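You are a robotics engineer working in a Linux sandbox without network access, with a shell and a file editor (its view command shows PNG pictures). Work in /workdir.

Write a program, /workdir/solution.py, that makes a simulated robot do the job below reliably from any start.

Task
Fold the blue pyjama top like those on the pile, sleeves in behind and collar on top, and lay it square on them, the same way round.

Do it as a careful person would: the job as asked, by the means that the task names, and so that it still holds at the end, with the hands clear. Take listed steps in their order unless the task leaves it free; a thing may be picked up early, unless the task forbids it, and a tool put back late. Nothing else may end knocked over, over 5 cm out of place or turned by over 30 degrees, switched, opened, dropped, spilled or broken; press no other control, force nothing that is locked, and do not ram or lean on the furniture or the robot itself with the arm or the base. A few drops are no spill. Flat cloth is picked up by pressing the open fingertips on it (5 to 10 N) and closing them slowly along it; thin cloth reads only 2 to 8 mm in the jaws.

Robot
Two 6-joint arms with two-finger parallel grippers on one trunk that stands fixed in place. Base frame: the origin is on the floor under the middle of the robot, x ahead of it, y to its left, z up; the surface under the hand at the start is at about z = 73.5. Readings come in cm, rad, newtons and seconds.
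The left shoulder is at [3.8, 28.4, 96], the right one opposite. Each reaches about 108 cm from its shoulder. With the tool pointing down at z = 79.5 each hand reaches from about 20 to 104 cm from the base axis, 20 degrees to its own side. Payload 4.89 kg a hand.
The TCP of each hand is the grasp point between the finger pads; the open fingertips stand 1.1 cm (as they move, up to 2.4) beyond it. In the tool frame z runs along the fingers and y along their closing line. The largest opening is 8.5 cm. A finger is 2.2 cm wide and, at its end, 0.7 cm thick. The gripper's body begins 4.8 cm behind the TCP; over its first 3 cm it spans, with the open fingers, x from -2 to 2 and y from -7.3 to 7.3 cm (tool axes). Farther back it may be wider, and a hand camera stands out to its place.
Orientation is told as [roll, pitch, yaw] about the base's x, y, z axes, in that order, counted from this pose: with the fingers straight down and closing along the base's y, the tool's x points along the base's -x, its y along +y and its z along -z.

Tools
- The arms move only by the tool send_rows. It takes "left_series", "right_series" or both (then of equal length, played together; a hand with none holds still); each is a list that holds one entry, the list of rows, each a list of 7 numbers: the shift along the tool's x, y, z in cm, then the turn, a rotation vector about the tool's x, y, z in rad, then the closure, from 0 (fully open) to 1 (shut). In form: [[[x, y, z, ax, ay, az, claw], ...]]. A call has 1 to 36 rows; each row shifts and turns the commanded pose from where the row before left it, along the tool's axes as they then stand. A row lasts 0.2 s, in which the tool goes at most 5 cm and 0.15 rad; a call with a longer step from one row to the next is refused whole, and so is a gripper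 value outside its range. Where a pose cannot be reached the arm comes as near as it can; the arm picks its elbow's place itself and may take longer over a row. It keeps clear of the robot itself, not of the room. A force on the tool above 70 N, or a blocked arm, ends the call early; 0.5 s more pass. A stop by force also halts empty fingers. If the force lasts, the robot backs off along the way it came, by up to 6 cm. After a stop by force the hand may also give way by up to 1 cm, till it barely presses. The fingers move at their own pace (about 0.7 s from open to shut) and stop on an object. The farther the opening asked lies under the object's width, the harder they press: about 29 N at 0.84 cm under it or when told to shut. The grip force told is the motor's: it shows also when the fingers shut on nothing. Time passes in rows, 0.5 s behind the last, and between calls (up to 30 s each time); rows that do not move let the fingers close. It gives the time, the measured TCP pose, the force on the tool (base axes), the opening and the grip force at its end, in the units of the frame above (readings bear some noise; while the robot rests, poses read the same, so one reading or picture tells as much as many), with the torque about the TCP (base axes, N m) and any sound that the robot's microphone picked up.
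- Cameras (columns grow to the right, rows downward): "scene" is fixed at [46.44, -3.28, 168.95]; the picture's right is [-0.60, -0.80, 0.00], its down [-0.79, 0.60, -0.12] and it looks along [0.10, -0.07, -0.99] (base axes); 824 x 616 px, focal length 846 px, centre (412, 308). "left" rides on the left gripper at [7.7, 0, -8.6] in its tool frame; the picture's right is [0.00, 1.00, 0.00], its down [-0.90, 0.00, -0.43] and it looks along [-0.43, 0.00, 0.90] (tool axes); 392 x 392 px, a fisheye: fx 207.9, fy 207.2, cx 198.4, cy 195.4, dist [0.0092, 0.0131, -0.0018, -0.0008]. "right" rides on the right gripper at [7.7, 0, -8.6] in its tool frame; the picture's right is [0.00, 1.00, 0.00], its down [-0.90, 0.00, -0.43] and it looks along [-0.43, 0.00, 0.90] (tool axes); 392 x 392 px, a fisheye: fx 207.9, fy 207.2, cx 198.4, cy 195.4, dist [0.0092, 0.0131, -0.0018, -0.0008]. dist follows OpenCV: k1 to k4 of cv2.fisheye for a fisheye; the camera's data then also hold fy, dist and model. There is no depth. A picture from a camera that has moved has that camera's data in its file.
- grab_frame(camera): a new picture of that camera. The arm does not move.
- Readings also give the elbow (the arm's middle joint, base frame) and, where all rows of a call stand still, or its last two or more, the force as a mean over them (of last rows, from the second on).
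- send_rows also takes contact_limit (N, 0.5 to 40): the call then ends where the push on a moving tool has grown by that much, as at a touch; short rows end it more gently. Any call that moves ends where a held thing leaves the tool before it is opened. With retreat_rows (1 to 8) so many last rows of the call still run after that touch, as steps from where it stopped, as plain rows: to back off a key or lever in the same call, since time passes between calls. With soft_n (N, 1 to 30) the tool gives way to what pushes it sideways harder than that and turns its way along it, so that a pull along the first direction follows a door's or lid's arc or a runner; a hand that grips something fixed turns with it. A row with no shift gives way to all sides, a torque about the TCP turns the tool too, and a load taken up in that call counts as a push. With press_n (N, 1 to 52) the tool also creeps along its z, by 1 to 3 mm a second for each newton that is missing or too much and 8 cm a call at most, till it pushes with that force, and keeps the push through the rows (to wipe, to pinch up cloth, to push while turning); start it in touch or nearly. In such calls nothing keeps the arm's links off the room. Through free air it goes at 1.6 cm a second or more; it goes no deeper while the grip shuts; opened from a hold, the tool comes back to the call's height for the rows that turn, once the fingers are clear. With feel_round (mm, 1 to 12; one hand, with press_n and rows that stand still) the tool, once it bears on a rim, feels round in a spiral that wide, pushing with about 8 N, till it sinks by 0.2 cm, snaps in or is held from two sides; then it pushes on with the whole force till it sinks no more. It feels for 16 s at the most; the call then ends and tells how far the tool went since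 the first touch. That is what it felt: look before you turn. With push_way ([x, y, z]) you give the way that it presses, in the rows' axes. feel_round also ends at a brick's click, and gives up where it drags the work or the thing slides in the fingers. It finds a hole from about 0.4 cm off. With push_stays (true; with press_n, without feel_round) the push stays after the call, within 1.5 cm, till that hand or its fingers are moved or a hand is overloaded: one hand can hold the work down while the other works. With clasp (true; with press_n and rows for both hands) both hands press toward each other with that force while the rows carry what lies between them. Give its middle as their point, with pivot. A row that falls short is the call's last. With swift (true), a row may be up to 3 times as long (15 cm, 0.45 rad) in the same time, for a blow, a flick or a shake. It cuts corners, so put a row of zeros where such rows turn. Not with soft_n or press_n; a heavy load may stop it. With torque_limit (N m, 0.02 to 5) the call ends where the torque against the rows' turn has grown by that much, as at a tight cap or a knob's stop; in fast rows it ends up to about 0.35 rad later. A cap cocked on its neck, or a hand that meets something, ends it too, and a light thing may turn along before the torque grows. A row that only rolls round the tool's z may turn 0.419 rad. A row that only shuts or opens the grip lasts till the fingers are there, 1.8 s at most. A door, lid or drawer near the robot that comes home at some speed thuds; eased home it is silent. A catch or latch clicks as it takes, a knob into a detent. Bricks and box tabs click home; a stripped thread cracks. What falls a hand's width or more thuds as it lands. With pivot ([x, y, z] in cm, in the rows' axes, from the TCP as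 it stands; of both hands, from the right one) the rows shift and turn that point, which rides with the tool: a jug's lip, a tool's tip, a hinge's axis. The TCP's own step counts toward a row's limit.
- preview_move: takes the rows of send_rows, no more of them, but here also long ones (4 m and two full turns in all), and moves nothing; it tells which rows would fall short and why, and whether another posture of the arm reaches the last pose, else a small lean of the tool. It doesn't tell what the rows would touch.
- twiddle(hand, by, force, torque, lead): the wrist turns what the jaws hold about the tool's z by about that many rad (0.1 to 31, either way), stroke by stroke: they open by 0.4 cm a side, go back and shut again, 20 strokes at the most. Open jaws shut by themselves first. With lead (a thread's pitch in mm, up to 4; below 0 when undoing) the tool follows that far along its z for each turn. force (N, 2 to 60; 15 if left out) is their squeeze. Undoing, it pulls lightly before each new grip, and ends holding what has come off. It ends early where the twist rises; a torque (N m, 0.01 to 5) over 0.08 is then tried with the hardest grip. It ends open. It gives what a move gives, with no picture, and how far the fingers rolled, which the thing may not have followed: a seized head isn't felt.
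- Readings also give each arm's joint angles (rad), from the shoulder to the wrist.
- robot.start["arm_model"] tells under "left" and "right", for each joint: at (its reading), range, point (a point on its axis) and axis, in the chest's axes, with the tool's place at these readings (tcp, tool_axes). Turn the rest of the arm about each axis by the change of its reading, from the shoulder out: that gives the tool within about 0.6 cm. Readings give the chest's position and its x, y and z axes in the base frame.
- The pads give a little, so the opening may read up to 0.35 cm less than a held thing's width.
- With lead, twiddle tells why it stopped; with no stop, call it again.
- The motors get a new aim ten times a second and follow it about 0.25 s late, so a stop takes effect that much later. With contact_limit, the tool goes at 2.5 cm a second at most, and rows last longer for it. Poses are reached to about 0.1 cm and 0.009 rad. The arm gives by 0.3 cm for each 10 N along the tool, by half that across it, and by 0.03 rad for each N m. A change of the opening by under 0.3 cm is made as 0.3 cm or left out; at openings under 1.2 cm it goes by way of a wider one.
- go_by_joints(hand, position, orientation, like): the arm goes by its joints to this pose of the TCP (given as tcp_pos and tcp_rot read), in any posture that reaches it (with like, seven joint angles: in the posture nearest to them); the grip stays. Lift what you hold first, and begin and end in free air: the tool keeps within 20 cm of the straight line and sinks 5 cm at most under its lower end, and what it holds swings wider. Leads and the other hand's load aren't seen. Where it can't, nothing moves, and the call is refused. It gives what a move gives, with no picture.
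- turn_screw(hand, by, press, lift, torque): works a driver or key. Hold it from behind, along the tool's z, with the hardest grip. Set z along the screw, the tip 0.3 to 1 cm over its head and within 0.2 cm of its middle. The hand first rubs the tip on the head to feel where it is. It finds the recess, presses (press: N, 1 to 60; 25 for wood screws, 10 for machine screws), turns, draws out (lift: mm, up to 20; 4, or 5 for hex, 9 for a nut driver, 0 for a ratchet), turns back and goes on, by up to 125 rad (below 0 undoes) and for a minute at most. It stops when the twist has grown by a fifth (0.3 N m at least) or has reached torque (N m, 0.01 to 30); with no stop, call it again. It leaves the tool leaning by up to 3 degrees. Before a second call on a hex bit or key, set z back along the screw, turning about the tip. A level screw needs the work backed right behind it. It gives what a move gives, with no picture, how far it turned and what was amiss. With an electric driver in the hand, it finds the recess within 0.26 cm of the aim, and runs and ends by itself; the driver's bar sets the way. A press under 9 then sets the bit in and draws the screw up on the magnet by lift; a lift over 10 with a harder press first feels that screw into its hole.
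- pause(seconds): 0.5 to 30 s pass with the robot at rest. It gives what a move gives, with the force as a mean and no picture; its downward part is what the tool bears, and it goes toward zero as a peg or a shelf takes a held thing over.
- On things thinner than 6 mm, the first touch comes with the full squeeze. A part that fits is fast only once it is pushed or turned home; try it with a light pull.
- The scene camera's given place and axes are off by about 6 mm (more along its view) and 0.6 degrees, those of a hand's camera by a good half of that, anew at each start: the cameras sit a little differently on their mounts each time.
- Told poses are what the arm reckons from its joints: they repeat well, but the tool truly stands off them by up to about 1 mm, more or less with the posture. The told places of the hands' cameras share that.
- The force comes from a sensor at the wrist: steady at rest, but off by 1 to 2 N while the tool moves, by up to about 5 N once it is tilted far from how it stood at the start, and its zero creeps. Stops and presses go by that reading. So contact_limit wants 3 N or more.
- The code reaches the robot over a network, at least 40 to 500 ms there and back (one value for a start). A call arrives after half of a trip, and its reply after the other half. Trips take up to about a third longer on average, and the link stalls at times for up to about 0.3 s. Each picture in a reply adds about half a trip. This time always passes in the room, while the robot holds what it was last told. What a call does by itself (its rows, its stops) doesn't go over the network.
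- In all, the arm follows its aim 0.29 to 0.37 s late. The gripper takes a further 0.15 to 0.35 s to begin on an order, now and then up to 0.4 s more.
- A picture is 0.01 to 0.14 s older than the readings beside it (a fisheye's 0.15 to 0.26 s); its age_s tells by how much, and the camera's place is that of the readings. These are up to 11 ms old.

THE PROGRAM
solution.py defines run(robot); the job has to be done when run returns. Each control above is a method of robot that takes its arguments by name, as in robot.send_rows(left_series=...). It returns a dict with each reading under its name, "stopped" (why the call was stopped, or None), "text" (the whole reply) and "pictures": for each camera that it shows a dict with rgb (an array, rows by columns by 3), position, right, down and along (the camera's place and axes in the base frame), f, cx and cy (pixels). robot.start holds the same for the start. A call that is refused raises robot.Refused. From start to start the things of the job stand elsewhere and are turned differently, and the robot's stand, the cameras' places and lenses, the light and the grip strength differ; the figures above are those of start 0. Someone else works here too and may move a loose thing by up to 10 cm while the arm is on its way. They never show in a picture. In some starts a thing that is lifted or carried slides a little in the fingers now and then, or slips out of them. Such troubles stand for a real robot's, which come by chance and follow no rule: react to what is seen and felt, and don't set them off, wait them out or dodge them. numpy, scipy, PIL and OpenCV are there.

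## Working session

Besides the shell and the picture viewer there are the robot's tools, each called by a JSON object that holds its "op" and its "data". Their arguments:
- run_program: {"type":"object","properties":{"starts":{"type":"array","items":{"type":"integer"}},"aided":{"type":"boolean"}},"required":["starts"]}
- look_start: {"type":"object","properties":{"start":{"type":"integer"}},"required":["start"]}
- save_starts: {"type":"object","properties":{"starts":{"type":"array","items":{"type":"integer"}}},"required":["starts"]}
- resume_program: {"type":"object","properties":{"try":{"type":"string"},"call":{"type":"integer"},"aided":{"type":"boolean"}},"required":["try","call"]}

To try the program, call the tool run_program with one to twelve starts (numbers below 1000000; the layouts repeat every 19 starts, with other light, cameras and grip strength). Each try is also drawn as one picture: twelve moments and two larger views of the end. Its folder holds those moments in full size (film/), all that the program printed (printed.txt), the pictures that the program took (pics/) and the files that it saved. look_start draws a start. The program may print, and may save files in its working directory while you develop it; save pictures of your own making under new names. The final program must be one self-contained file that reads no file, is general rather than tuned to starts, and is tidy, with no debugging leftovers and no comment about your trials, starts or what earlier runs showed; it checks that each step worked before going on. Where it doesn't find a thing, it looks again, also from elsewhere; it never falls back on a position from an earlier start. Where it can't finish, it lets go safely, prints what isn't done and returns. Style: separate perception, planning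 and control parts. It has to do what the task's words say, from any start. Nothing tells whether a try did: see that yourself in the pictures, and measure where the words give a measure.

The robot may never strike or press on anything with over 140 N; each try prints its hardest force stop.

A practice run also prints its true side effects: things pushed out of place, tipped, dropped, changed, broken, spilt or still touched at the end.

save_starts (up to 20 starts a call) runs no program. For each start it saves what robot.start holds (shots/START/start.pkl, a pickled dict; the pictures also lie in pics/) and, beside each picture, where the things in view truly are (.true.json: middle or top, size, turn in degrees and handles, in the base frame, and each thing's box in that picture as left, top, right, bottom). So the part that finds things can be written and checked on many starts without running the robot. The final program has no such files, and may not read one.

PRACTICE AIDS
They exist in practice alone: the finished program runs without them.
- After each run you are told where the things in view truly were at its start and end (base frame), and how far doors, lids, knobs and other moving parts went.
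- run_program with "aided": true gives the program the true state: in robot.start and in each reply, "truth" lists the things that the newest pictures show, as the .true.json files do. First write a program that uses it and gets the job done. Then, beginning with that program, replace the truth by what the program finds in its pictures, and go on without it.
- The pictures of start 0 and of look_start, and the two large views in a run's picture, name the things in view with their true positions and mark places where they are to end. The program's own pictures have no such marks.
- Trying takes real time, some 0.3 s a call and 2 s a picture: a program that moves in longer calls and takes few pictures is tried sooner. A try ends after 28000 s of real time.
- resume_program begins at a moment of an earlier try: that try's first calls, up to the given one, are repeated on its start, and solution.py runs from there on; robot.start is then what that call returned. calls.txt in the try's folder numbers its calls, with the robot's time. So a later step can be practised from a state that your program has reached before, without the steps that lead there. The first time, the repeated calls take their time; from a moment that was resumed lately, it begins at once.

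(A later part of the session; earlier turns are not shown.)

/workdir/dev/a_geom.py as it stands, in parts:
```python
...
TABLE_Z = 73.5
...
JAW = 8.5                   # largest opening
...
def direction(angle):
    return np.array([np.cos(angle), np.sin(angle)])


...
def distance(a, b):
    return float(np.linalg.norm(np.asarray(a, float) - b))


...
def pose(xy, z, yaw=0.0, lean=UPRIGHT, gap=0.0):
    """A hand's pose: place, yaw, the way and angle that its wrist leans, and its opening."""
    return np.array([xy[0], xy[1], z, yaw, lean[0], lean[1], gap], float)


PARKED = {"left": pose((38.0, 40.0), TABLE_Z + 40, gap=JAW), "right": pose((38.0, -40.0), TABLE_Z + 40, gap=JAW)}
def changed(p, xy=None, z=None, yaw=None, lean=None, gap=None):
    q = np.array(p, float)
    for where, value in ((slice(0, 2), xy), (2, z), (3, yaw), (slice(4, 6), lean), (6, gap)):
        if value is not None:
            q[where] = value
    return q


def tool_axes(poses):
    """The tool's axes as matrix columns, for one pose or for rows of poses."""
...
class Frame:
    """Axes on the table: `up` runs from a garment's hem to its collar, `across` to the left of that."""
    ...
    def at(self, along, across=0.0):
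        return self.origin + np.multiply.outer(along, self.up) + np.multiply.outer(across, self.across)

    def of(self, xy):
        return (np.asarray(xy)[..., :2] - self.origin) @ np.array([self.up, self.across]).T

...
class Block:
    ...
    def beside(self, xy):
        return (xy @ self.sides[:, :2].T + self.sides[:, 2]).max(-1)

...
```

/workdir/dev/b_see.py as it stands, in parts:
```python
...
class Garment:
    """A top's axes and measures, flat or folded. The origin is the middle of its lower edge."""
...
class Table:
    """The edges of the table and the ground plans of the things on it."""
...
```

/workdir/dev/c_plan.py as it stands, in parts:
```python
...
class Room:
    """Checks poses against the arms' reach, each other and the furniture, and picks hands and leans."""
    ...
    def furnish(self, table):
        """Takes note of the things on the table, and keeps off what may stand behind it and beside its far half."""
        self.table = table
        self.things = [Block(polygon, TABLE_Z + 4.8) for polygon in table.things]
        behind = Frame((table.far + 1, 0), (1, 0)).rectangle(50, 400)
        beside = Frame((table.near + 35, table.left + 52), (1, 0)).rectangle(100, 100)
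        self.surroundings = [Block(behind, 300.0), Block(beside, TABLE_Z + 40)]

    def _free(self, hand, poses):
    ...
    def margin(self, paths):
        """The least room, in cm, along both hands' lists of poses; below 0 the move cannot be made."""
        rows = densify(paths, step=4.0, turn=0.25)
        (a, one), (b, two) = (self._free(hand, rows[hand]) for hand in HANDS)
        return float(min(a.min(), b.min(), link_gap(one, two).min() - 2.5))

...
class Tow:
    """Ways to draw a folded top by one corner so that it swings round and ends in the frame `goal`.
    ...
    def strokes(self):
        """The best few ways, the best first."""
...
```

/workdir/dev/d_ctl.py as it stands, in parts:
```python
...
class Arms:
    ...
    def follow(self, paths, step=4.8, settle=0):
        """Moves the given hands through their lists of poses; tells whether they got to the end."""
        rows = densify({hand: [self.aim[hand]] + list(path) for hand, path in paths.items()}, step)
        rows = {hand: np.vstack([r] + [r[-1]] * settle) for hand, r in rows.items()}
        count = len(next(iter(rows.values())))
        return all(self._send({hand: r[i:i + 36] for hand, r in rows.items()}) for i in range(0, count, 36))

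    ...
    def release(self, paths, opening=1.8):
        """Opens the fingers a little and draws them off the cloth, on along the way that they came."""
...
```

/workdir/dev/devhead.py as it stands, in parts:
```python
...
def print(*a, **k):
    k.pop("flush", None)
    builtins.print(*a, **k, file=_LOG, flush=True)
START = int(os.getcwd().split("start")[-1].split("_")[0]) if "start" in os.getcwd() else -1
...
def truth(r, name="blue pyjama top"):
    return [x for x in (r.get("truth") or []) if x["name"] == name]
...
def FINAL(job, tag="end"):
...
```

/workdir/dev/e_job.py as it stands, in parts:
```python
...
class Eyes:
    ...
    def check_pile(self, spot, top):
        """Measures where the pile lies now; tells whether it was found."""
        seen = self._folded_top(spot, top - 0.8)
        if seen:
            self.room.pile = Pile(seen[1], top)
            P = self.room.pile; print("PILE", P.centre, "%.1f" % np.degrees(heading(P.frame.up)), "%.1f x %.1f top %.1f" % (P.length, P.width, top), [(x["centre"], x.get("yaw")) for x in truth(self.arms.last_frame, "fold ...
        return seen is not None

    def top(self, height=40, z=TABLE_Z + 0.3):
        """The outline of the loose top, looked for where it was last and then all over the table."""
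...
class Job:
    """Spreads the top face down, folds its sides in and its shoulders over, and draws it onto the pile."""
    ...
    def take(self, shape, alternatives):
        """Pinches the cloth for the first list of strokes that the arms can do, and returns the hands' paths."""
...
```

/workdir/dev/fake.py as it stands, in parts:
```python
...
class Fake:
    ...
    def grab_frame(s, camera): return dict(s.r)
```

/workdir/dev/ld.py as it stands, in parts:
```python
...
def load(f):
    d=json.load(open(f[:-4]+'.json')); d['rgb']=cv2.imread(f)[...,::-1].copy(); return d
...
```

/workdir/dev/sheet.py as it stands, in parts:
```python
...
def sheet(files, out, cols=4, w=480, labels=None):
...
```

```bash
cd /workdir/dev; cat t5.py rows.py ld.py fake.py; tail -30 ../runs/014_start5/calls.txt | cut -c1-150
```

```text
exec(open('a_geom.py').read()); exec(open('b_see.py').read()); exec(open('c_plan.py').read().replace('print(','LASTP('))
from ld import *
import pickle,time,sys,types
from multiprocessing import Pool
np.set_printoptions(precision=1,suppress=True,linewidth=200)
last=[None]
def LASTP(x):
    if x.startswith('PLAN'): last[0]=x.split()[-1]
class V: seen=np.ones(GRID_SHAPE,bool); blue=seen; light=np.ones(GRID_SHAPE)
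def mk(poly): return Shape(filled(poly),V)
def setup(s):
    st=pickle.load(open(f'/workdir/shots/{s}/start.pkl','rb')); room=Room(st); sv=survey(s)
    room.furnish(Table([Camera(sv[k]) for k in 'LR']))
    th=sv_truth(s)
    c,a=th
    F=Frame(c,direction(a)); pl=types.SimpleNamespace(top=77.7,centre=np.array(c),frame=F,length=21.8,width=18,plan=Frame(F.at(-10.9),F.up).rectangle(21.8,18)); pl.block=Block(pl.plan,76.2); room.pile=pl
    return room
P={0:(72,-54,10),1:(46,-69,-9),2:(49,-60,23),3:(51,-61,2),4:(47,-80,30),5:(53,-62,3),6:(40,-67,2),7:(54,-79,6),8:(58,-72,-30),9:(56,-63,-18),10:(41,-54,-27),11:(63,-69,1),12:(57,-54,16),13:(50,-65,-4),14:(42,-55,21),15:(65,-72,-15),16:(53,-64,-14),17:(55,-51,-2),18:(70,-94,8)}
def sv_truth(s): return P[s][:2],np.radians(P[s][2])
def go(s):
    room=setup(s); t0=time.time(); site=choose_site(room); T=room.table
    out=f'{s:2d} n{T.near:.0f} l{T.left:.0f} site back {site.origin[0]-T.near:.0f} y {site.origin[1]:.0f} a {heading(site.up):.1f} {time.time()-t0:.1f}s'
    def tr(name,strokes):
        p=room.assign(strokes); return f' {name}:{last[0]}'
    t=json.load(open(f'/workdir/shots/{s}/pics/000_scene.true.json'))['things']; t=[x for x in t if x['name']=='blue pyjama top']
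    if t:
        t=t[0]; cl, cr = np.array(t["own_corners"][2][:2]), np.array(t["own_corners"][3][:2]); G = Frame(cl, direction(heading(cl - cr) - 0.64))
        sh=types.SimpleNamespace(centre=np.array(t['centre'][:2]))
        g=loose_grips(sh,[(0,G.at(-1.3,1.1),direction(heading(G.up)-0.26),0),(0,G.at(-12.4,-13.3),direction(heading(G.up)-0.85),0)],site)
        out+=tr('cuffA',laying(g,site,2,35,40,33,True))+tr('cuffT',laying(g,site,40,7,40,33,True))
    hem=(site,site.at(4,15.3),site.at(4,-15.3))
    out+=tr('hem40',laying(hem_grips(hem),site,42,1.9,26.5,40))+tr('hem33',laying(hem_grips(hem),site,35,1.9,26.5,33))
    flat=mk(site.at(*PATTERN.T))
    for sd in(-1,1): out+=tr('side',side_fold(flat,site,sd,18.4,(4,32.5)))
    strip=Garment(mk(site.at(*np.clip(PATTERN,(-99,-9.2),(99,9.2)).T)),site.up,34)
    lift=9 if site.origin[0]-T.near<3 else 0
    out+=tr('collar',collar_fold(strip,22.3,lift))
    pk=Garment(mk(Frame(site.at(17+lift/3),-site.up).rectangle(22.3,18.4)),-site.up,16)
    tow=Tow(pk,Frame(room.pile.frame.at(-11.15),room.pile.frame.up),room); t0=time.time()
    stroke=next(tow.strokes()); out+=tr('tow',[stroke])+f' {time.time()-t0:.1f}s'
    leads=(6,11,17,24,32,42); sh=min(itertools.product(leads,leads,(3,8,14,21)),key=lambda k:tow._cost(*tow._track(*k))); pl,hd=tow._track(*sh)
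    out+=f' {sh} c{tow._cost(pl,hd):.1f} skew {np.arcsin(np.clip(np.abs(np.diff(hd))*tow.bar,0,1)).max():.2f}'
    im=np.full((500,700,3),255,np.uint8); px=lambda q:np.round(np.stack([(45-np.atleast_2d(q)[:,1])*4.4,(120-np.atleast_2d(q)[:,0])*4.4],1)).astype(np.int32)
    for poly,c in [(np.array([(T.near,T.left),(T.far,T.left),(T.far,-120),(T.near,-120)]),(0,0,0))]+[(b,(0,0,255)) for b in T.things]+[(room.pile.plan,(0,0,255)),(site.at(*PATTERN.T),(255,100,0))]:
        cv2.polylines(im,[px(poly)],True,c,2)
    cv2.polylines(im,[px(pl)],False,(0,150,0),2)
    for i in list(range(0,len(pl),12))+[-1]:
        up=direction(hd[i]-heading(tow.lever)); F=Frame(pl[i],up); F=Frame(F.at(*-tow.corner),up); cv2.polylines(im,[px(F.rectangle(22.3,18.4))],True,(200,0,200),1)
    return out,im
if __name__=='__main__':
    from sheet import sheet
    r=Pool(8).map(go,range(19))
    for o,_ in r: print(o)
    sheet([i for _,i in r],'/workdir/v/a.jpg',4,450,[str(i) for i in range(19)])
# rows.py RUN "starts" "tags" W [crop]
import sys,cv2,numpy as np,os
from sheet import sheet
run,starts,tags,w=sys.argv[1],sys.argv[2].split(),sys.argv[3].split(),int(sys.argv[4])
crop=int(sys.argv[5]) if len(sys.argv)>5 else 0
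cols=int(sys.argv[6]) if len(sys.argv)>6 else len(tags)
ims,labs=[],[]
for s in starts:
    for t in tags:
        t,_,c=t.partition(':'); c=int(c) if c else crop
        f=f'/workdir/runs/{run}_start{s}/'+(t if t[0]=='k' else 'o_'+t)+'.png'
        a=cv2.imread(f) if os.path.exists(f) else np.zeros((640,640,3),np.uint8)
        if c: a=a[c:-c,c:-c]
        a=np.clip((a/255.0)**0.8*275,0,255).astype(np.uint8)
        ims.append(a); labs.append(f'{s}/{t}')
sheet(ims,'/workdir/v/'+(sys.argv[7] if len(sys.argv)>7 else 'a')+'.jpg',cols,w,labs)
import json,glob,cv2,numpy as np
def load(f):
    d=json.load(open(f[:-4]+'.json')); d['rgb']=cv2.imread(f)[...,::-1].copy(); return d
def survey(s):
    d=glob.glob(f'/workdir/runs/01[23]_start{s}')[0]
    fs=[f for f in sorted(glob.glob(d+'/pics/*.png')) if not f.split('/')[-1].startswith('000')]
    return dict(zip(['L','R','S','H','P0','P1','P2','H2'],map(load,fs)))
"""Kinematic stand-in for the robot: checks rows and replays a drawn top view."""
import pickle, numpy as np
from scipy.spatial.transform import Rotation
class Fake:
    class Refused(Exception): pass
    def __init__(s, start):
        s.start=pickle.load(open(f'/workdir/shots/{start}/start.pkl','rb')); s.r=dict(s.start); s.t=0
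        s.P={h:np.array(s.r[h+'_tcp_pos']) for h in('left','right')}
        s.R={h:Rotation.from_euler('xyz',s.r[h+'_tcp_rot']).as_matrix()@np.diag([-1.,1,-1]) for h in s.P}
    def send_rows(s, **k):
        for h in s.P:
            for row in k.get(h+'_series',[[]])[0]:
                assert np.linalg.norm(row[:3])<=5 and np.linalg.norm(row[3:6])<=0.15 and 0<=row[6]<=1,row
                s.P[h]=s.P[h]+s.R[h]@row[:3]; s.R[h]=s.R[h]@Rotation.from_rotvec(row[3:6]).as_matrix(); s.r[h+'_finger_gap']=round(max(0.4,8.5*(1-row[6])),2)
            s.r[h+'_tcp_pos']=list(s.P[h]); s.r[h+'_tcp_rot']=list(Rotation.from_matrix(s.R[h]@np.diag([-1.,1,-1])).as_euler('xyz'))
        n=max(len(k.get(h+'_series',[[]])[0]) for h in s.P); assert 0<n<=36
        s.t+=0.2*n+0.7; s.r['time']=s.t
        return dict(s.r)
    def grab_frame(s, camera): return dict(s.r)
55 132.1 s send_rows
56 134.7 s send_rows
57 136.7 s send_rows
58 138.3 s send_rows
59 143.1 s send_rows
60 143.4 s grab_frame
61 149.7 s send_rows
62 150.1 s grab_frame
63 151.9 s send_rows
64 153.5 s send_rows
65 155.1 s send_rows
66 157.6 s send_rows
67 161.9 s send_rows
68 164.0 s send_rows
69 165.5 s send_rows
70 170.1 s send_rows
71 170.5 s grab_frame
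72 174.6 s send_rows
73 174.9 s grab_frame
74 178.6 s send_rows
75 178.9 s grab_frame
76 180.8 s send_rows
77 182.4 s send_rows
78 186.0 s send_rows
79 194.2 s send_rows
80 195.3 s send_rows
81 197.3 s send_rows
82 198.9 s send_rows
83 206.7 s send_rows
84 207.1 s grab_frame
```

```bash
cd /workdir/runs; for s in 5 0 7 15 13 6; do grep -E "^SITE" 014_start$s/log.txt -A3 | tr '\n' ' ' | cut -c1-300; echo; done; cat ../dev/sheet.py; nproc; free -g | head -2
```

```text
SITE [ 34.6 -20. ] 0.0 table [ 33.6 102.6  27.6] [array([[ 75. ,  -8. ],        [100.4,  -8. ],        [100.4,  25.4],        [ 75. ,  25.4]])] 

SITE [ 39.2 -14. ] 0.0 table [ 38.2 108.6  33.4] [array([[ 80.6,  -2.8],        [106.4,  -2.8],        [106.4,  31.2],        [ 80.6,  31.2]])] 

SITE [ 27. -18.] 0.0 table [29.  98.4 13. ] [array([[ 70.6, -22.8],        [ 96.2, -22.8],        [ 96.2,  10.8],        [ 70.6,  10.8]])] 

SITE [ 36.2 -12. ] 0.0 table [ 39.2 109.   12.6] [array([[ 80.4, -23.2],        [106.8, -23.2],        [106.8,  10.4],        [ 80.4,  10.4]])] 

SITE [ 31.6 -20. ] 0.09999999999999999 table [28.6 98.4 32.6] [array([[70.4, -3.2],        [96.2, -3.2],        [96.2, 30.4],        [70.4, 30.4]])] 

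SITE [ 23.2 -22. ] 0.0 table [19.2 87.8 27. ] [array([[60.4, -3.2],        [85.6, -3.2],        [85.6, 24.8],        [60.4, 24.8]])] 

import sys, glob, cv2, numpy as np
def sheet(files, out, cols=4, w=480, labels=None):
    ims=[]
    for i,f in enumerate(files):
        a=cv2.imread(f) if isinstance(f,str) else f
        h=int(w*0.75) if any(isinstance(g,str) and 'scene' in g for g in files) else int(w*a.shape[0]/a.shape[1])
        s=min(w/a.shape[1],h/a.shape[0]); a=cv2.resize(a,None,fx=s,fy=s,interpolation=cv2.INTER_AREA if s<1 else cv2.INTER_CUBIC)
        c=np.zeros((h,w,3),np.uint8); c[:a.shape[0],:a.shape[1]]=a[:h,:w]
        lab=labels[i] if labels else (f.split('start')[-1].replace('/pics/',' ').replace('.png','') if isinstance(f,str) else '')
        cv2.putText(c,lab,(4,16),0,0.5,(0,0,255),1,cv2.LINE_AA); ims.append(c)
    H=max(i.shape[0] for i in ims); ims=[np.pad(i,((0,H-i.shape[0]),(0,0),(0,0))) for i in ims]
    while len(ims)%cols: ims.append(ims[0]*0)
    cv2.imwrite(out,np.vstack([np.hstack(ims[i:i+cols]) for i in range(0,len(ims),cols)]))
if __name__=='__main__':
    cols,w=int(sys.argv[1]),int(sys.argv[2])
    sheet(sys.argv[3:],'/workdir/v/a.jpg',cols,w)
2
               total        used        free      shared  buff/cache   available
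Mem:               3           0           3           0           0           3
```

```bash
cd /workdir/dev; cat > x_tow.py <<'EOF'

# ---- tow experiment (resume)
def BOOT(robot, src, table, things):
    import types
    st0 = pickle.load(open(f"/workdir/shots/{START % 19}/start.pkl", "rb")) if False else ARM0
    st = dict(robot.start); st["arm_model"] = st0["arm_model"]; st["chest position"] = st0["chest position"]
    for k, v in st0.items(): st.setdefault(k, v)
    R = types.SimpleNamespace(start=st, send_rows=robot.send_rows, grab_frame=robot.grab_frame, Refused=robot.Refused)
    job = Job(R)
    T = Table.__new__(Table); T.near, T.far, T.left = table; T.right = -120; T.things = [np.array(things, float)]
    job.room.furnish(T)
    return job
def PT(fr):
    return [(x["centre"][:2], x.get("yaw")) for x in truth(fr, "folded pyjama top")]
def run(robot):
    job = BOOT(robot, None, *TABLE)
    A, room, E = job.arms, job.room, job.eyes
    A.mount = MOUNT
    E.check_pile(np.array(PILE), 77.7); E.where = np.array(WHERE)
    shape = E.top(30, TABLE_Z + 1.5)
    packet, pile = Garment(shape, np.array([-1.0, 0]), 16.0), room.pile
    goal = Frame(pile.frame.at(-(pile.length + 1.0) / 2), pile.frame.up)
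    EXPERIMENT(job, robot, shape, packet, pile, goal)
    FINAL(job)
def PEEK(job, robot, path, spy, first):
    A, room = job.arms, job.room
    for i, p in enumerate(path):
        moves = {"right": [changed(p, gap=0.0)]}
        near = distance(p[:2], room.pile.centre) < first
        if near and distance(A.aim["left"][:3], spy[:3]) > 1 and room.margin({"left": [A.aim["left"], spy], "right": [A.aim["right"], p]}) > 0: moves["left"] = [spy]
        A.follow(moves, 4.0)
        if near:
            fr = robot.grab_frame(camera="left"); cv2.imwrite(f"k{i}.png", np.asarray(fr["pictures"]["left"]["rgb"])[..., ::-1])
            t = PT(fr) or PT(robot.grab_frame(camera="right"))
            print("PEEK", i, room.pile.frame.of(p[:2]), "z %.1f" % p[2], t)
EOF
python3 - <<'EOF'
import pickle,numpy as np
st=pickle.load(open('/workdir/shots/5/start.pkl','rb'))
print([k for k in st])
m=pickle.load(open('/workdir/runs/014_start5/pile.pkl','rb'))
d={k:(v if not hasattr(v,'tolist') else v.tolist()) for k,v in st.items() if k not in('pictures','text','truth')}
open('/workdir/dev/x_5.py','w').write(f"\nARM0={d!r}\nMOUNT={{'left':None,'right':np.array({m[0]['right'].tolist()})}}\nTABLE=((33.6,102.6,27.6),[[75,-8],[100.4,-8],[100.4,25.4],[75,25.4]])\nPILE=(52.7,-62.1)\nWHERE=(44,-19)\n")
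EOF
cat > tail.py <<'EOF'
def EXPERIMENT(job, robot, shape, packet, pile, goal):
    paths = job.take(shape, ([stroke] for stroke in Tow(packet, goal, job.room).strokes()))
    spy = pose((66, -22), TABLE_Z + 20, -1.9, 0.55 * direction(1.24), JAW)
    PEEK(job, robot, paths["right"], spy, 26)
    job.arms.release(paths, 2.4)
EOF
./mk.sh a_geom.py devhead.py b_see.py c_plan.py d_ctl.py e_job.py x_tow.py x_5.py tail.py
python3 - <<'EOF'
import os; os.chdir('/tmp')
exec(open('/workdir/solution.py').read())
import builtins
room=Room(ARM0); spy = pose((66, -22), TABLE_Z + 20, -1.9, 0.55 * direction(1.24), JAW)
for xy in ((62,-45),(60,-55),(50,-65)):
    r=pose(xy,82,-3.7,(-0.3,-0.4))
    builtins.print(room._free('left',spy[None])[0], room.margin({'left':[PARKED['left'],spy],'right':[r,r]}), tool_axes(spy)@np.array([-0.43,0,0.9]))
EOF
```

```text
['stopped', 'text', 'time', 'left_tcp_pos', 'left_tcp_rot', 'left_force', 'left_torque', 'left_finger_gap', 'left_gripper_force', 'left_joint angles', 'left_elbow', 'right_tcp_pos', 'right_tcp_rot', 'right_force', 'right_torque', 'right_finger_gap', 'right_gripper_force', 'right_joint angles', 'right_elbow', 'chest position', 'chest axes', 'pictures', 'arm_model']
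built
[6.97] -8.863354980154037 [-0.27 -0.79 -0.54]
[6.97] -3.4844901238340165 [-0.27 -0.79 -0.54]
[6.97] 4.670489776652309 [-0.27 -0.79 -0.54]
```

```bash
cd /workdir/dev; python3 - <<'EOF'
import os; os.chdir('/tmp')
exec(open('/workdir/solution.py').read())
import builtins
room=Room(ARM0)
for spy in (pose((44, -22), TABLE_Z + 13, -1.25, 0.6 * direction(1.9), JAW),pose((44, -16), TABLE_Z + 13, -1.25, 0.6 * direction(1.9), JAW)):
  for xy in ((68,-38),(66,-45),(60,-55),(50,-65)):
    r=pose(xy,82,-3.4,(-0.2,-0.5))
    builtins.print(room._free('left',spy[None])[0], room.margin({'left':[PARKED['left'],spy],'right':[r,r]}), tool_axes(spy)@np.array([-0.43,0,0.9]))
EOF
```

```text
[12.15] -4.7251313069201935 [ 0.28 -0.82 -0.5 ]
[12.15] -0.9844760554539866 [ 0.28 -0.82 -0.5 ]
[12.15] 3.95803280202707 [ 0.28 -0.82 -0.5 ]
[12.15] 3.95803280202707 [ 0.28 -0.82 -0.5 ]
[12.15] -4.7251313069201935 [ 0.28 -0.82 -0.5 ]
[12.15] -0.9844760554539866 [ 0.28 -0.82 -0.5 ]
[12.15] 3.9339915417912152 [ 0.28 -0.82 -0.5 ]
[12.15] 3.9339915417912152 [ 0.28 -0.82 -0.5 ]
```

```bash
cd /workdir/dev; python3 - <<'EOF'
s=open('x_tow.py').read()
old=s[s.index("        if near and distance(A.aim"):s.index("        A.follow(moves, 4.0)")]
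s=s.replace(old,"")
s=s.replace("        if near:\n","""        if near:
            for back in (0, 8, 16, 24):
                q = changed(spy, xy=spy[:2] + (0, back))
                if distance(A.aim["left"][:3], q[:3]) < 1: break
                if room.margin({"left": [A.aim["left"], q], "right": [A.aim["right"]] * 2}) > 0:
                    A.follow({"left": [q]}, settle=1); break
""")
open('x_tow.py','w').write(s)
EOF
cat > tail.py <<'EOF'
def EXPERIMENT(job, robot, shape, packet, pile, goal):
    paths = job.take(shape, ([stroke] for stroke in Tow(packet, goal, job.room).strokes()))
    spy = pose((44, -22), TABLE_Z + 13, -1.25, 0.6 * direction(1.9), JAW)
    PEEK(job, robot, paths["right"], spy, 30)
    job.arms.release(paths, 2.4)
EOF
./mk.sh a_geom.py devhead.py b_see.py c_plan.py d_ctl.py e_job.py x_tow.py x_5.py tail.py
```

```text
built
```

{"op": "resume_program", "data": {"try": "014_start5", "call": 71, "aided": true}}

```text
start 5: the program ran to its end; ended at 228 s after 33 calls; force stops 0; side effects: none; picture: runs/015_start5/film.png
truly, at the start (base frame, cm): blue pyjama top middle [54.9, -13.7, 77.0], its own corners (two of the hem, then the upper outer ends) [[53.8, -18.2, 73.8], [55.9, -14.6, 73.6], [63.3, -11.9, 73.6], [44.6, -11.9, 73.6]], the middle of its top edge [55.4, -8.2, 74.2], 21% lying open; folded pyjama top middle [53.1, -62.0, 76.6], turned -87.0 degrees; folded pyjama top middle [53.0, -61.6, 74.5], turned -90.0 degrees; cover of the grey paperback book middle [88.0, 42.0, 106.9], turned to -0.0 degrees (shut 0.0, open 180.0); front half of the grey paperback book middle [88.0, 42.0, 106.4], turned to -0.0 degrees (shut 0.0, open 180.0); grey paperback book middle [88.0, 42.0, 105.5], turned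 -84.0 degrees
truly, at the end (base frame, cm): blue pyjama top middle [51.0, -62.8, 79.0], its own corners (two of the hem, then the upper outer ends) [[61.2, -59.9, 78.6], [59.8, -66.0, 78.8], [51.3, -63.6, 79.2], [45.0, -53.0, 77.7]], the middle of its top edge [61.9, -62.9, 78.4], 27% lying open; folded pyjama top middle [50.6, -63.1, 76.6], turned -92.0 degrees; folded pyjama top middle [52.8, -61.7, 74.5], turned -90.0 degrees
truly, parts that move: cover of the grey paperback book turns from 0 (shut) to 180 (open) degrees: -0 at the start, -0 to -0 on the way, -0 at the end; front half of the grey paperback book turns from 0 (shut) to 180 (open) degrees: -0 at the start, -0 to -0 on the way, -0 at the end
```

```bash
cd /workdir/runs/015_start5; grep -E "^(PEEK|END|PACKET)" log.txt | cut -c1-200; cd ../../dev; python3 sheet.py 4 392 $(ls -v ../runs/015_start5/k*.png) ../runs/015_start5/o_end.png
```

```text
PEEK 5 [23.39 16.73] z 78.6 [([53.1, -62.0], -87.0), ([53.0, -61.6], -90.0)]
PEEK 6 [20.31 10.24] z 80.4 [([53.1, -62.0], -87.0), ([53.0, -61.6], -90.0)]
PEEK 7 [14.85  4.11] z 82.7 [([53.1, -62.0], -87.0), ([53.0, -61.6], -90.0)]
PEEK 8 [8.92 0.08] z 82.7 [([53.1, -62.0], -87.0), ([53.0, -61.6], -90.0)]
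PEEK 9 [ 1.48 -3.25] z 82.7 [([53.1, -62.0], -87.0), ([53.0, -61.6], -90.0)]
PEEK 10 [-6.25 -5.67] z 82.7 [([50.6, -63.1], -92.0), ([52.8, -61.7], -90.0)]
PEEK 11 [-10.49  -8.09] z 81.4 [([50.6, -63.1], -92.0), ([52.8, -61.7], -90.0)]
END [-12.76 -10.3 ] [9.52 8.92] marks [-2.98 -2.52] [{'own_corners': [[61.2, -59.9, 78.6], [59.8, -66.0, 78.8], [51.3, -63.6, 79.2], [45.0, -53.0, 77.7]], 'neck': [61.9, -62.9, 78.4], 'top_z': 81.6, '
```

View /workdir/v/a.jpg

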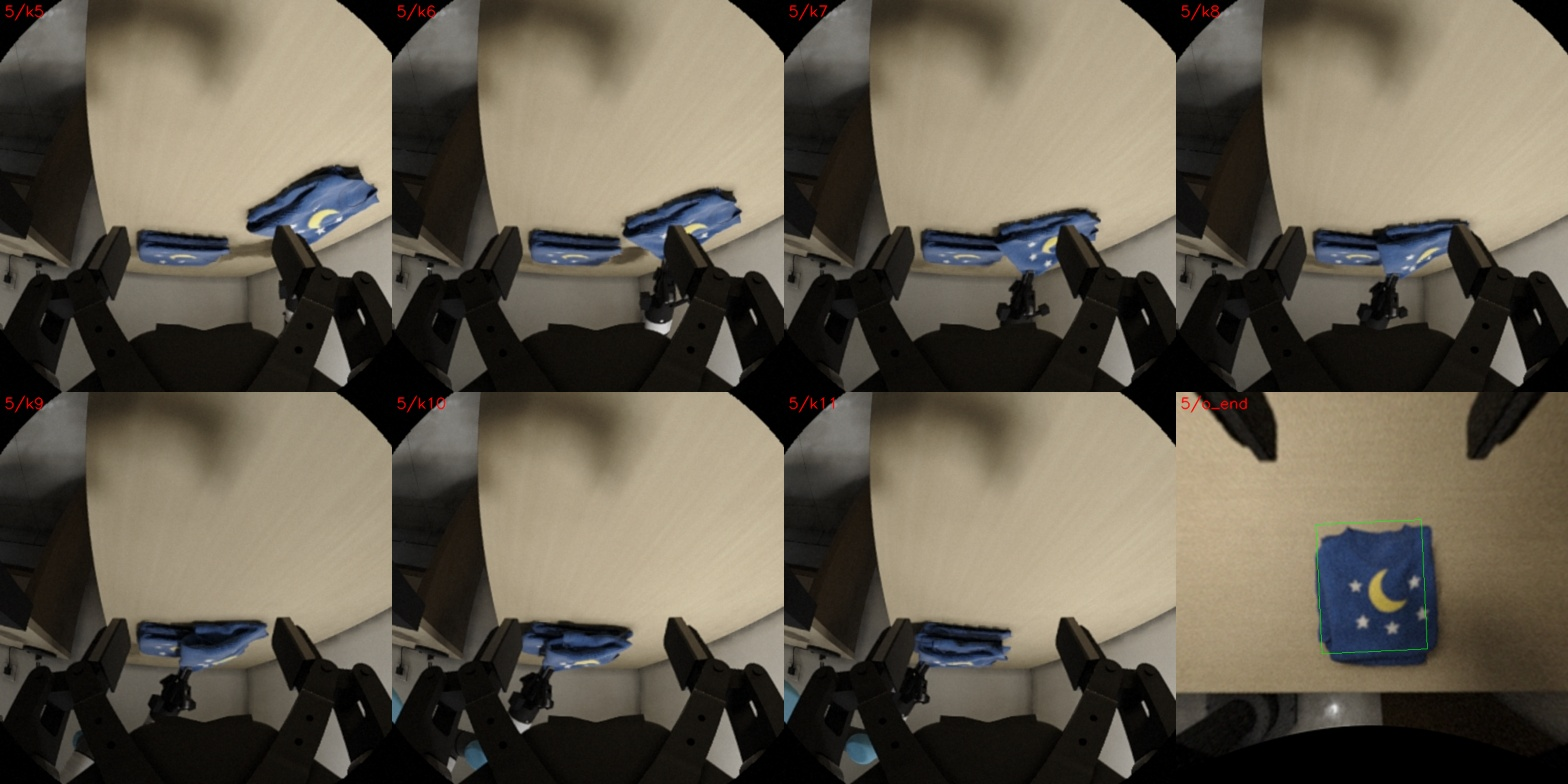

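```bash
cd /workdir/dev; cat > pk.py <<'EOF'
import sys,glob,cv2,numpy as np,re
from sheet import sheet
d=sys.argv[1]; ims=[];labs=[]
for f in sorted(glob.glob(f'/workdir/runs/{d}/k*.png'),key=lambda f:int(re.findall(r'k(\d+)',f)[-1]))[int(sys.argv[2]):]:
    a=cv2.imread(f)[::-1,::-1]; a=a[60:200,30:310]; ims.append(np.clip((a/255.)**0.6*290,0,255).astype(np.uint8)); labs.append(f.split('/')[-1])
a=cv2.imread(f'/workdir/runs/{d}/o_end.png')[160:480]; ims.append(a); labs.append('end')
sheet(ims,'/workdir/v/a.jpg',2,700,labs)
EOF
python3 pk.py 015_start5 2
```

```text
(no output)
```

View /workdir/v/a.jpg

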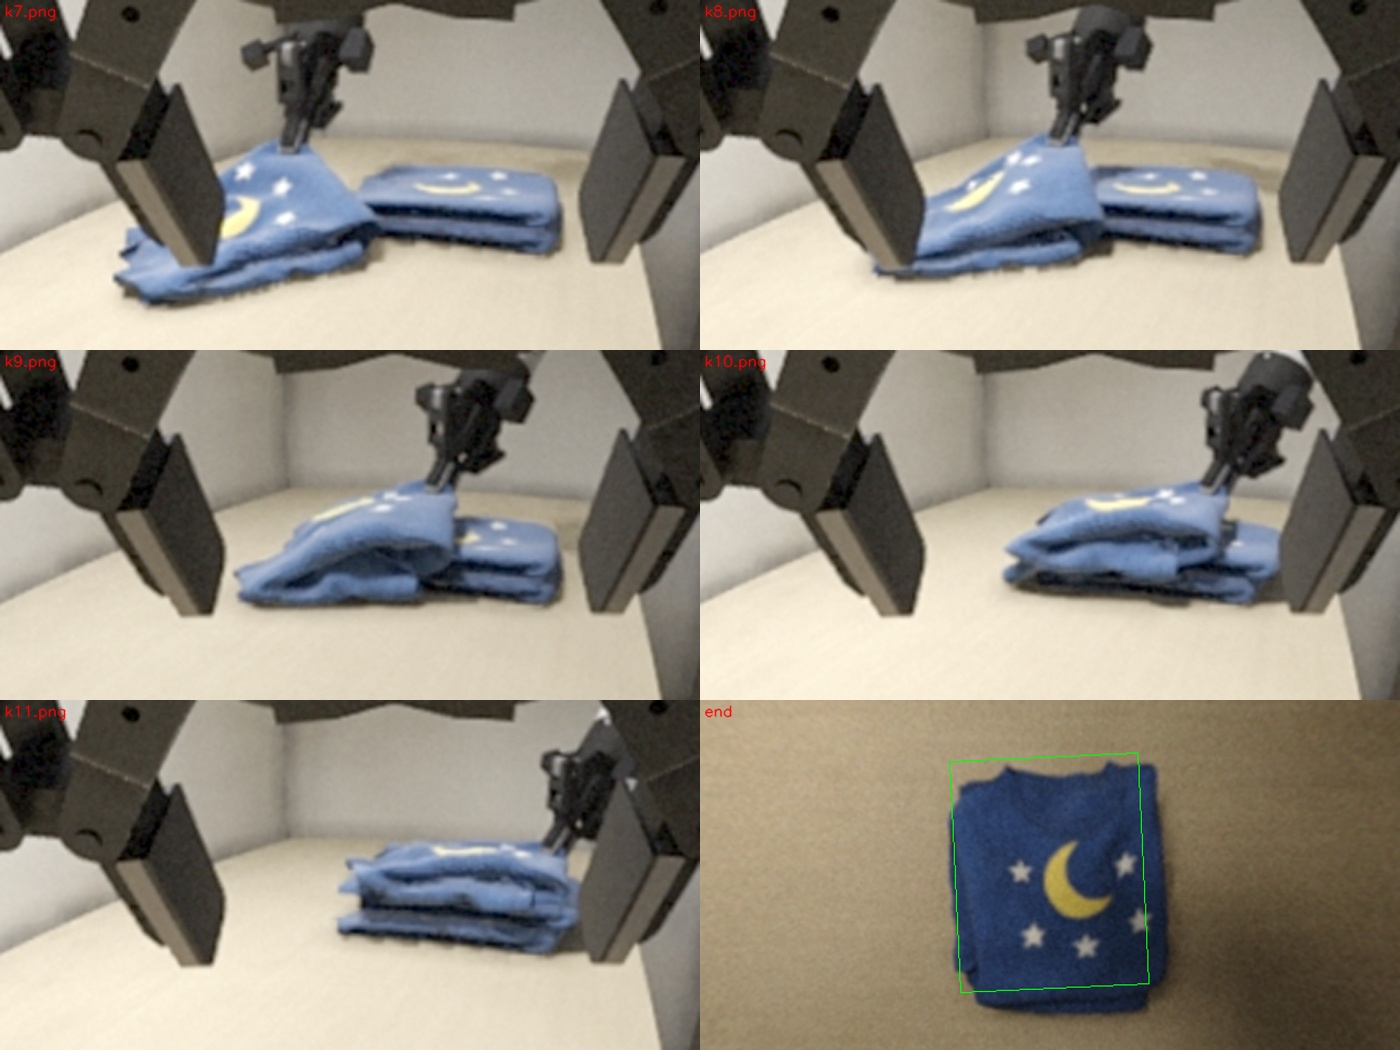

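```bash
cd /workdir/dev; cat > tail.py <<'EOF'
def HIGH(stroke, pile, H, down, up=(0, 12)):
    pts = np.array([w[0] for w in stroke.way]); rest = np.r_[np.cumsum(np.linalg.norm(np.diff(pts, axis=0), axis=1)[::-1])[::-1], 0]
    for i in range(1, len(pts)):
        xy, z, turn, lean = stroke.way[i]
        z += H * np.interp(rest[i], down, (0, 1)) * np.interp(pile.block.beside(xy), up, (1, 0))
        stroke.way[i] = (xy, z, turn, lean)
    return stroke
def EXPERIMENT(job, robot, shape, packet, pile, goal):
    paths = job.take(shape, ([HIGH(stroke, pile, 8, (0, 15))] for stroke in Tow(packet, goal, job.room).strokes()))
    spy = pose((44, -22), TABLE_Z + 13, -1.25, 0.6 * direction(1.9), JAW)
    PEEK(job, robot, paths["right"], spy, 19)
    job.arms.release(paths, 2.4)
EOF
./mk.sh a_geom.py devhead.py b_see.py c_plan.py d_ctl.py e_job.py x_tow.py x_5.py tail.py
```

```text
built
```

{"op": "resume_program", "data": {"try": "014_start5", "call": 71, "aided": true}}

```text
start 5: the program ran to its end; ended at 226 s after 31 calls; force stops 0; side effects: none; picture: runs/016_start5/film.png
truly, at the start (base frame, cm): blue pyjama top middle [54.9, -13.7, 77.0], its own corners (two of the hem, then the upper outer ends) [[53.8, -18.2, 73.8], [55.9, -14.6, 73.6], [63.3, -11.9, 73.6], [44.6, -11.9, 73.6]], the middle of its top edge [55.4, -8.2, 74.2], 21% lying open; folded pyjama top middle [53.1, -62.0, 76.6], turned -87.0 degrees; folded pyjama top middle [53.0, -61.6, 74.5], turned -90.0 degrees; cover of the grey paperback book middle [88.0, 42.0, 106.9], turned to -0.0 degrees (shut 0.0, open 180.0); front half of the grey paperback book middle [88.0, 42.0, 106.4], turned to -0.0 degrees (shut 0.0, open 180.0); grey paperback book middle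 [88.0, 42.0, 105.5], turned -84.0 degrees
truly, at the end (base frame, cm): blue pyjama top middle [50.5, -63.0, 79.0], its own corners (two of the hem, then the upper outer ends) [[60.5, -60.0, 78.6], [59.5, -65.7, 79.0], [51.0, -63.5, 79.2], [44.9, -52.6, 78.1]], the middle of its top edge [61.6, -63.0, 78.3], 28% lying open; folded pyjama top middle [53.1, -62.0, 76.6], turned -87.0 degrees; folded pyjama top middle [53.0, -61.6, 74.5], turned -90.0 degrees
truly, parts that move: cover of the grey paperback book turns from 0 (shut) to 180 (open) degrees: -0 at the start, -0 to -0 on the way, -0 at the end; front half of the grey paperback book turns from 0 (shut) to 180 (open) degrees: -0 at the start, -0 to -0 on the way, -0 at the end
```

```bash
cd /workdir/dev; d=$(ls ../runs | tail -1); grep -E "^(PEEK|END|PACKET)" ../runs/$d/log.txt | cut -c1-120; python3 pk.py $d 0
```

```text
PEEK 7 [14.98  5.49] z 87.6 [([53.1, -62.0], -87.0), ([53.0, -61.6], -90.0)]
PEEK 8 [9.39 1.37] z 90.6 [([53.1, -62.0], -87.0), ([53.0, -61.6], -90.0)]
PEEK 9 [ 2.26 -2.14] z 89.4 [([53.1, -62.0], -87.0), ([53.0, -61.6], -90.0)]
PEEK 10 [-5.24 -4.76] z 85.2 [([53.1, -62.0], -87.0), ([53.0, -61.6], -90.0)]
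PEEK 11 [-10.49  -8.09] z 81.4 [([53.1, -62.0], -87.0), ([53.0, -61.6], -90.0)]
END [-12.02 -10.6 ] [9.75 9.3 ] marks [-3.39 -2.74] [{'own_corners': [[60.5, -60.0, 78.6], [59.5, -65.7, 79.0], [51.0, -
```

View /workdir/v/a.jpg

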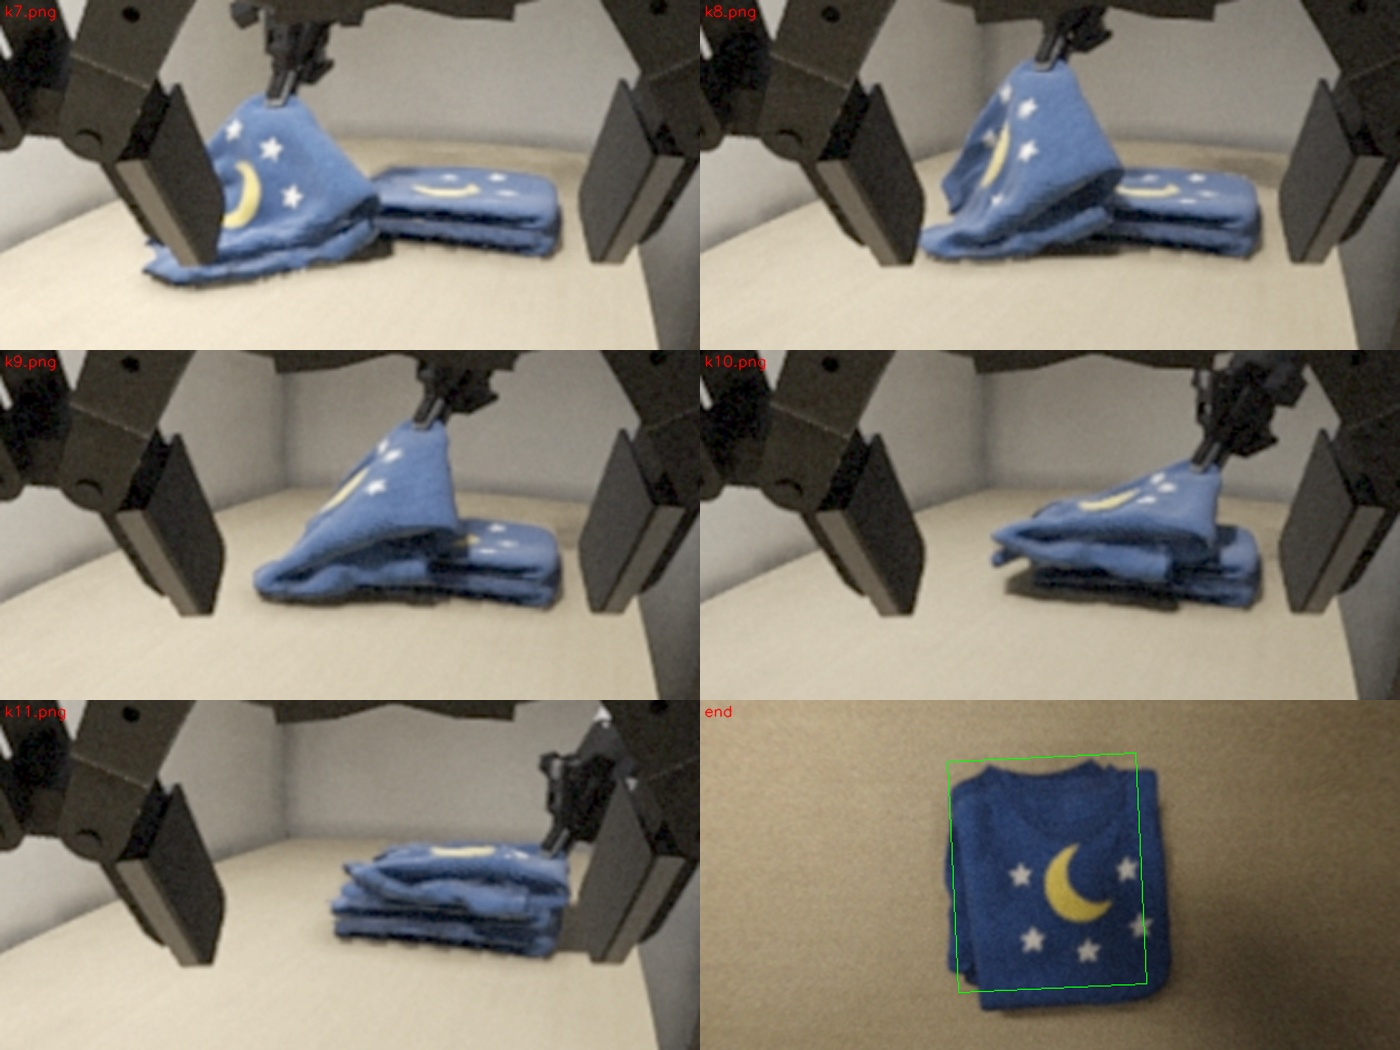

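```bash
cd /workdir
cd runs; for s in 2 1; do echo == $s; grep -v "^PILE" 014_start$s/log.txt | sed -n '/^VIEW 1/,/^VIEW 2/p' | cut -c1-260; done; grep -h "SHORT" 01[0-4]*/log.txt | sed 's/.*SHORT//' | cut -c1-160 | sed 's/[0-9.-]\+/N/g' | sort | uniq -c | sort -rn | head
```

```text
== 2
VIEW 1 area 262 [49.43 -2.91] [{'own_corners': [[51.0, -7.4, 73.8], [51.2, -3.2, 73.6], [56.5, 2.6, 73.6], [40.0, -6.2, 73.6]], 'neck': [47.8, 2.2, 74.1], 'top_z': 85.3, 'lies_open': 0.21, 'corners': [[53.5, -11.1, 73.7], [59.2, 4.1, 74.6], [43.5, 6.5, 73.6], 
PLAN twists 1 cost 0.21
  mv t=41.2 w=55 n=14  | l [42.97  3.38 83.29 -0.44 -0.27  0.13] g3.63 F[0.7, 1.4, -0.5] | r [ 43.06 -10.61  83.26   0.86  -0.2   -0.22] g3.6 F[0.6, 0.0, -0.3] 
  mv t=43.5 w=69 n=3  | l [43.08  3.33 76.41 -0.44 -0.27  0.13] g3.63 F[1.8, 0.5, 3.9] | r [ 43.04 -10.75  76.25   0.86  -0.2   -0.23] g3.6 F[0.3, 0.2, 0.9] 
  mv t=45.1 w=94 n=3 {'press_n': 7.0} | l [43.09  3.3  76.38 -0.44 -0.27  0.13] g3.7 F[0.6, 1.2, 6.1] | r [ 43.07 -10.68  76.17   0.86  -0.2   -0.23] g3.63 F[-0.2, 0.3, 7.1] 
  mv t=51.4 w=218 n=2 {'press_n': 7.0} | l [43.09  3.35 76.51 -0.44 -0.28  0.13] g0.36 F[1.4, -0.7, 6.9] | r [ 43.15 -10.66  76.31   0.86  -0.2   -0.23] g0.49 F[-0.5, -0.3, 7.2] 
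  mv t=54.0 w=277 n=12  | l [ 35.78  -1.92 102.68  -1.11   0.01  -0.  ] g0.36 F[0.0, 0.1, -1.0] | r [ 37.41 -29.31 102.54   1.39   0.05   0.05] g0.0 F[0.1, 0.2, -0.4] SHORT ['stopped in row 9 (right hand): the held thing left the tool; the commanded pose is no
  mv t=55.6 w=301 n=3  | l [ 29.81  -4.59 111.84  -1.47  -0.    -0.  ] g0.36 F[0.5, 0.0, -0.8] | r [ 33.32 -39.4  111.91   1.67   0.17   0.17] g0.0 F[-0.3, 0.5, -0.6] 
  mv t=59.4 w=364 n=14  | l [64.61 -1.14 76.73 -1.47  0.    0.01] g0.36 F[-0.7, -0.2, 2.2] | r [ 68.07 -35.92  76.59   1.67   0.     0.01] g0.0 F[-0.1, 0.0, 0.0] 
  mv t=60.9 w=387 n=2  | l [65.21 -1.06 76.67 -1.47  0.   -0.  ] g1.75 F[-0.2, 0.3, 0.8] | r [ 68.65 -35.92  76.63   1.67   0.     0.01] g1.82 F[0.2, -0.2, -0.7] 
  mv t=62.3 w=408 n=2  | l [66.72 -0.85 80.23 -1.47 -0.    0.01] g1.75 F[-0.1, 0.3, -0.5] | r [ 70.15 -35.68  80.09   1.67   0.     0.01] g1.82 F[0.2, -0.2, -0.9] 
  mv t=67.0 w=415 n=18  | l [ 37.94  39.73 113.68   0.     0.     0.  ] g8.51 F[0.0, 0.0, 0.1] | r [ 56.5  -20.   113.51   0.     0.01   0.  ] g8.51 F[0.6, 0.0, -0.5] 
  mv t=70.1 w=420 n=8  | l [ 37.98  40.03 113.58   0.     0.     0.  ] g8.51 F[0.4, -0.1, 0.1] | r [ 54.23  -4.05 115.52  -0.    -0.    -0.  ] g8.51 F[0.6, -0.4, -0.4] 
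VIEW 2 area 364 [49.45 -4.5 ] [{'own_corners': [[32.6, -7.8, 73.8], [35.8, -5.5, 73.7], [48.5, 0.2, 73.6], [47.6, -0.6, 75.5]], 'neck': [60.8, 0.0, 73.7], 'top_z': 79.8, 'lies_open': 0.27, 'corners': [[36.1, -13.5, 75.1], [65.9, -4.9, 75.7], [65.8, 2.0, 74.6],
== 1
VIEW 1 area 256 [ 52.49 -21.71] [{'own_corners': [[54.0, -26.3, 73.8], [54.1, -22.2, 73.6], [59.3, -16.3, 73.6], [42.9, -25.3, 73.6]], 'neck': [50.6, -16.8, 74.2], 'top_z': 85.2, 'lies_open': 0.21, 'corners': [[56.6, -30.1, 73.7], [62.0, -14.8, 74.6], [46.2, -
PLAN twists 1 cost 0.49
  mv t=42.9 w=57 n=17  | l [ 46.2  -15.73  83.27  -0.37  -0.28   0.11] g3.64 F[0.1, 0.0, 0.2] | r [ 46.17 -29.53  83.17   0.87  -0.2   -0.23] g3.64 F[0.1, 0.4, 0.6] 
  mv t=45.1 w=78 n=3  | l [ 46.36 -15.8   76.47  -0.37  -0.28   0.11] g3.64 F[-0.8, 0.3, 4.1] | r [ 46.23 -29.51  76.29   0.87  -0.19  -0.23] g3.64 F[0.7, 0.5, 0.5] 
  mv t=46.8 w=108 n=3 {'press_n': 7.0} | l [ 46.35 -15.82  76.42  -0.37  -0.28   0.11] g3.67 F[-0.5, 0.4, 5.8] | r [ 46.32 -29.44  76.18   0.87  -0.19  -0.23] g3.64 F[-0.7, 0.0, 6.4] 
  mv t=50.2 w=182 n=2 {'press_n': 7.0} | l [ 46.36 -15.82  76.64  -0.37  -0.28   0.11] g0.4 F[-0.5, 0.3, 8.3] | r [ 46.31 -29.46  76.3    0.87  -0.19  -0.23] g0.36 F[-0.1, 0.2, 5.7] 
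  mv t=53.7 w=268 n=12  | l [ 29.28  -6.62 111.45  -1.56   0.01  -0.  ] g0.32 F[0.4, 0.4, -0.6] | r [ 29.27 -41.52 111.54   1.57   0.25  -0.  ] g0.0 F[-0.2, 0.4, 0.4] SHORT ['stopped in row 12 (right hand): the held thing left the tool; the commanded pose is n
  mv t=55.0 w=282 n=1  | l [ 29.21  -6.49 111.89  -1.57  -0.    -0.  ] g0.32 F[0.3, 0.1, -0.4] | r [ 29.27 -41.55 111.93   1.57   0.25  -0.  ] g0.0 F[0.0, -0.4, 0.1] 
  mv t=58.8 w=341 n=14  | l [64.2  -6.63 76.71 -1.57  0.    0.  ] g0.32 F[-1.0, 0.0, 3.3] | r [ 64.13 -41.49  76.54   1.57   0.01   0.01] g0.0 F[0.6, -0.1, 0.4] 
  mv t=60.9 w=377 n=2  | l [64.73 -6.7  76.65 -1.57  0.    0.  ] g1.84 F[0.4, -0.1, 1.2] | r [ 64.73 -41.45  76.59   1.57   0.     0.01] g1.8 F[0.5, 0.2, 0.3] 
  mv t=62.3 w=396 n=2  | l [66.31 -6.49 80.15 -1.58 -0.    0.  ] g1.84 F[0.2, 0.4, -0.3] | r [ 66.2  -41.56  80.02   1.57   0.     0.01] g1.8 F[0.2, -0.2, -0.4] 
  mv t=66.9 w=401 n=18  | l [ 37.84  39.79 113.7    0.     0.    -0.01] g8.52 F[0.2, 0.2, -0.2] | r [ 54.   -24.09 113.49   0.    -0.    -0.  ] g8.52 F[0.2, 0.4, 0.2] 
  mv t=70.2 w=407 n=8  | l [ 38.03  40.03 113.5   -0.     0.    -0.  ] g8.52 F[-0.1, -0.2, 0.2] | r [ 50.31  -8.28 115.53  -0.     0.    -0.  ] g8.52 F[0.3, 0.1, -0.1] 
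VIEW 2 area 482 [45.07 -8.54] [{'own_corners': [[30.6, -10.0, 74.0], [29.7, -12.1, 74.3], [48.3, -8.7, 74.2], [46.3, -1.5, 73.6]], 'neck': [64.6, -6.6, 73.7], 'top_z': 79.8, 'lies_open': 0.36, 'corners': [[30.6, -15.0, 74.2], [66.1, -7.2, 74.1], [61.8, -1.5, 7
     15  ["left hand out of reach, approached as far as the arm can: row N (row N: the arm would meet the robot's body; short by N cm and N rad)"]
      4  ['left hand out of reach, approached as far as the arm can: row N (row N: joint N at its end (N is at the shoulder); short by N cm and N rad)']
      4  ["right hand out of reach, approached as far as the arm can: row N (row N: the arm would meet the robot's body; short by N cm and N rad)"]
      3  ['stopped in row N (right hand): the held thing left the tool; the commanded pose is now the measured one']
      2  []
      1  ['stopped in row N (right hand): the arm was blocked (hand on something outside); the commanded pose is now the measured one']
```

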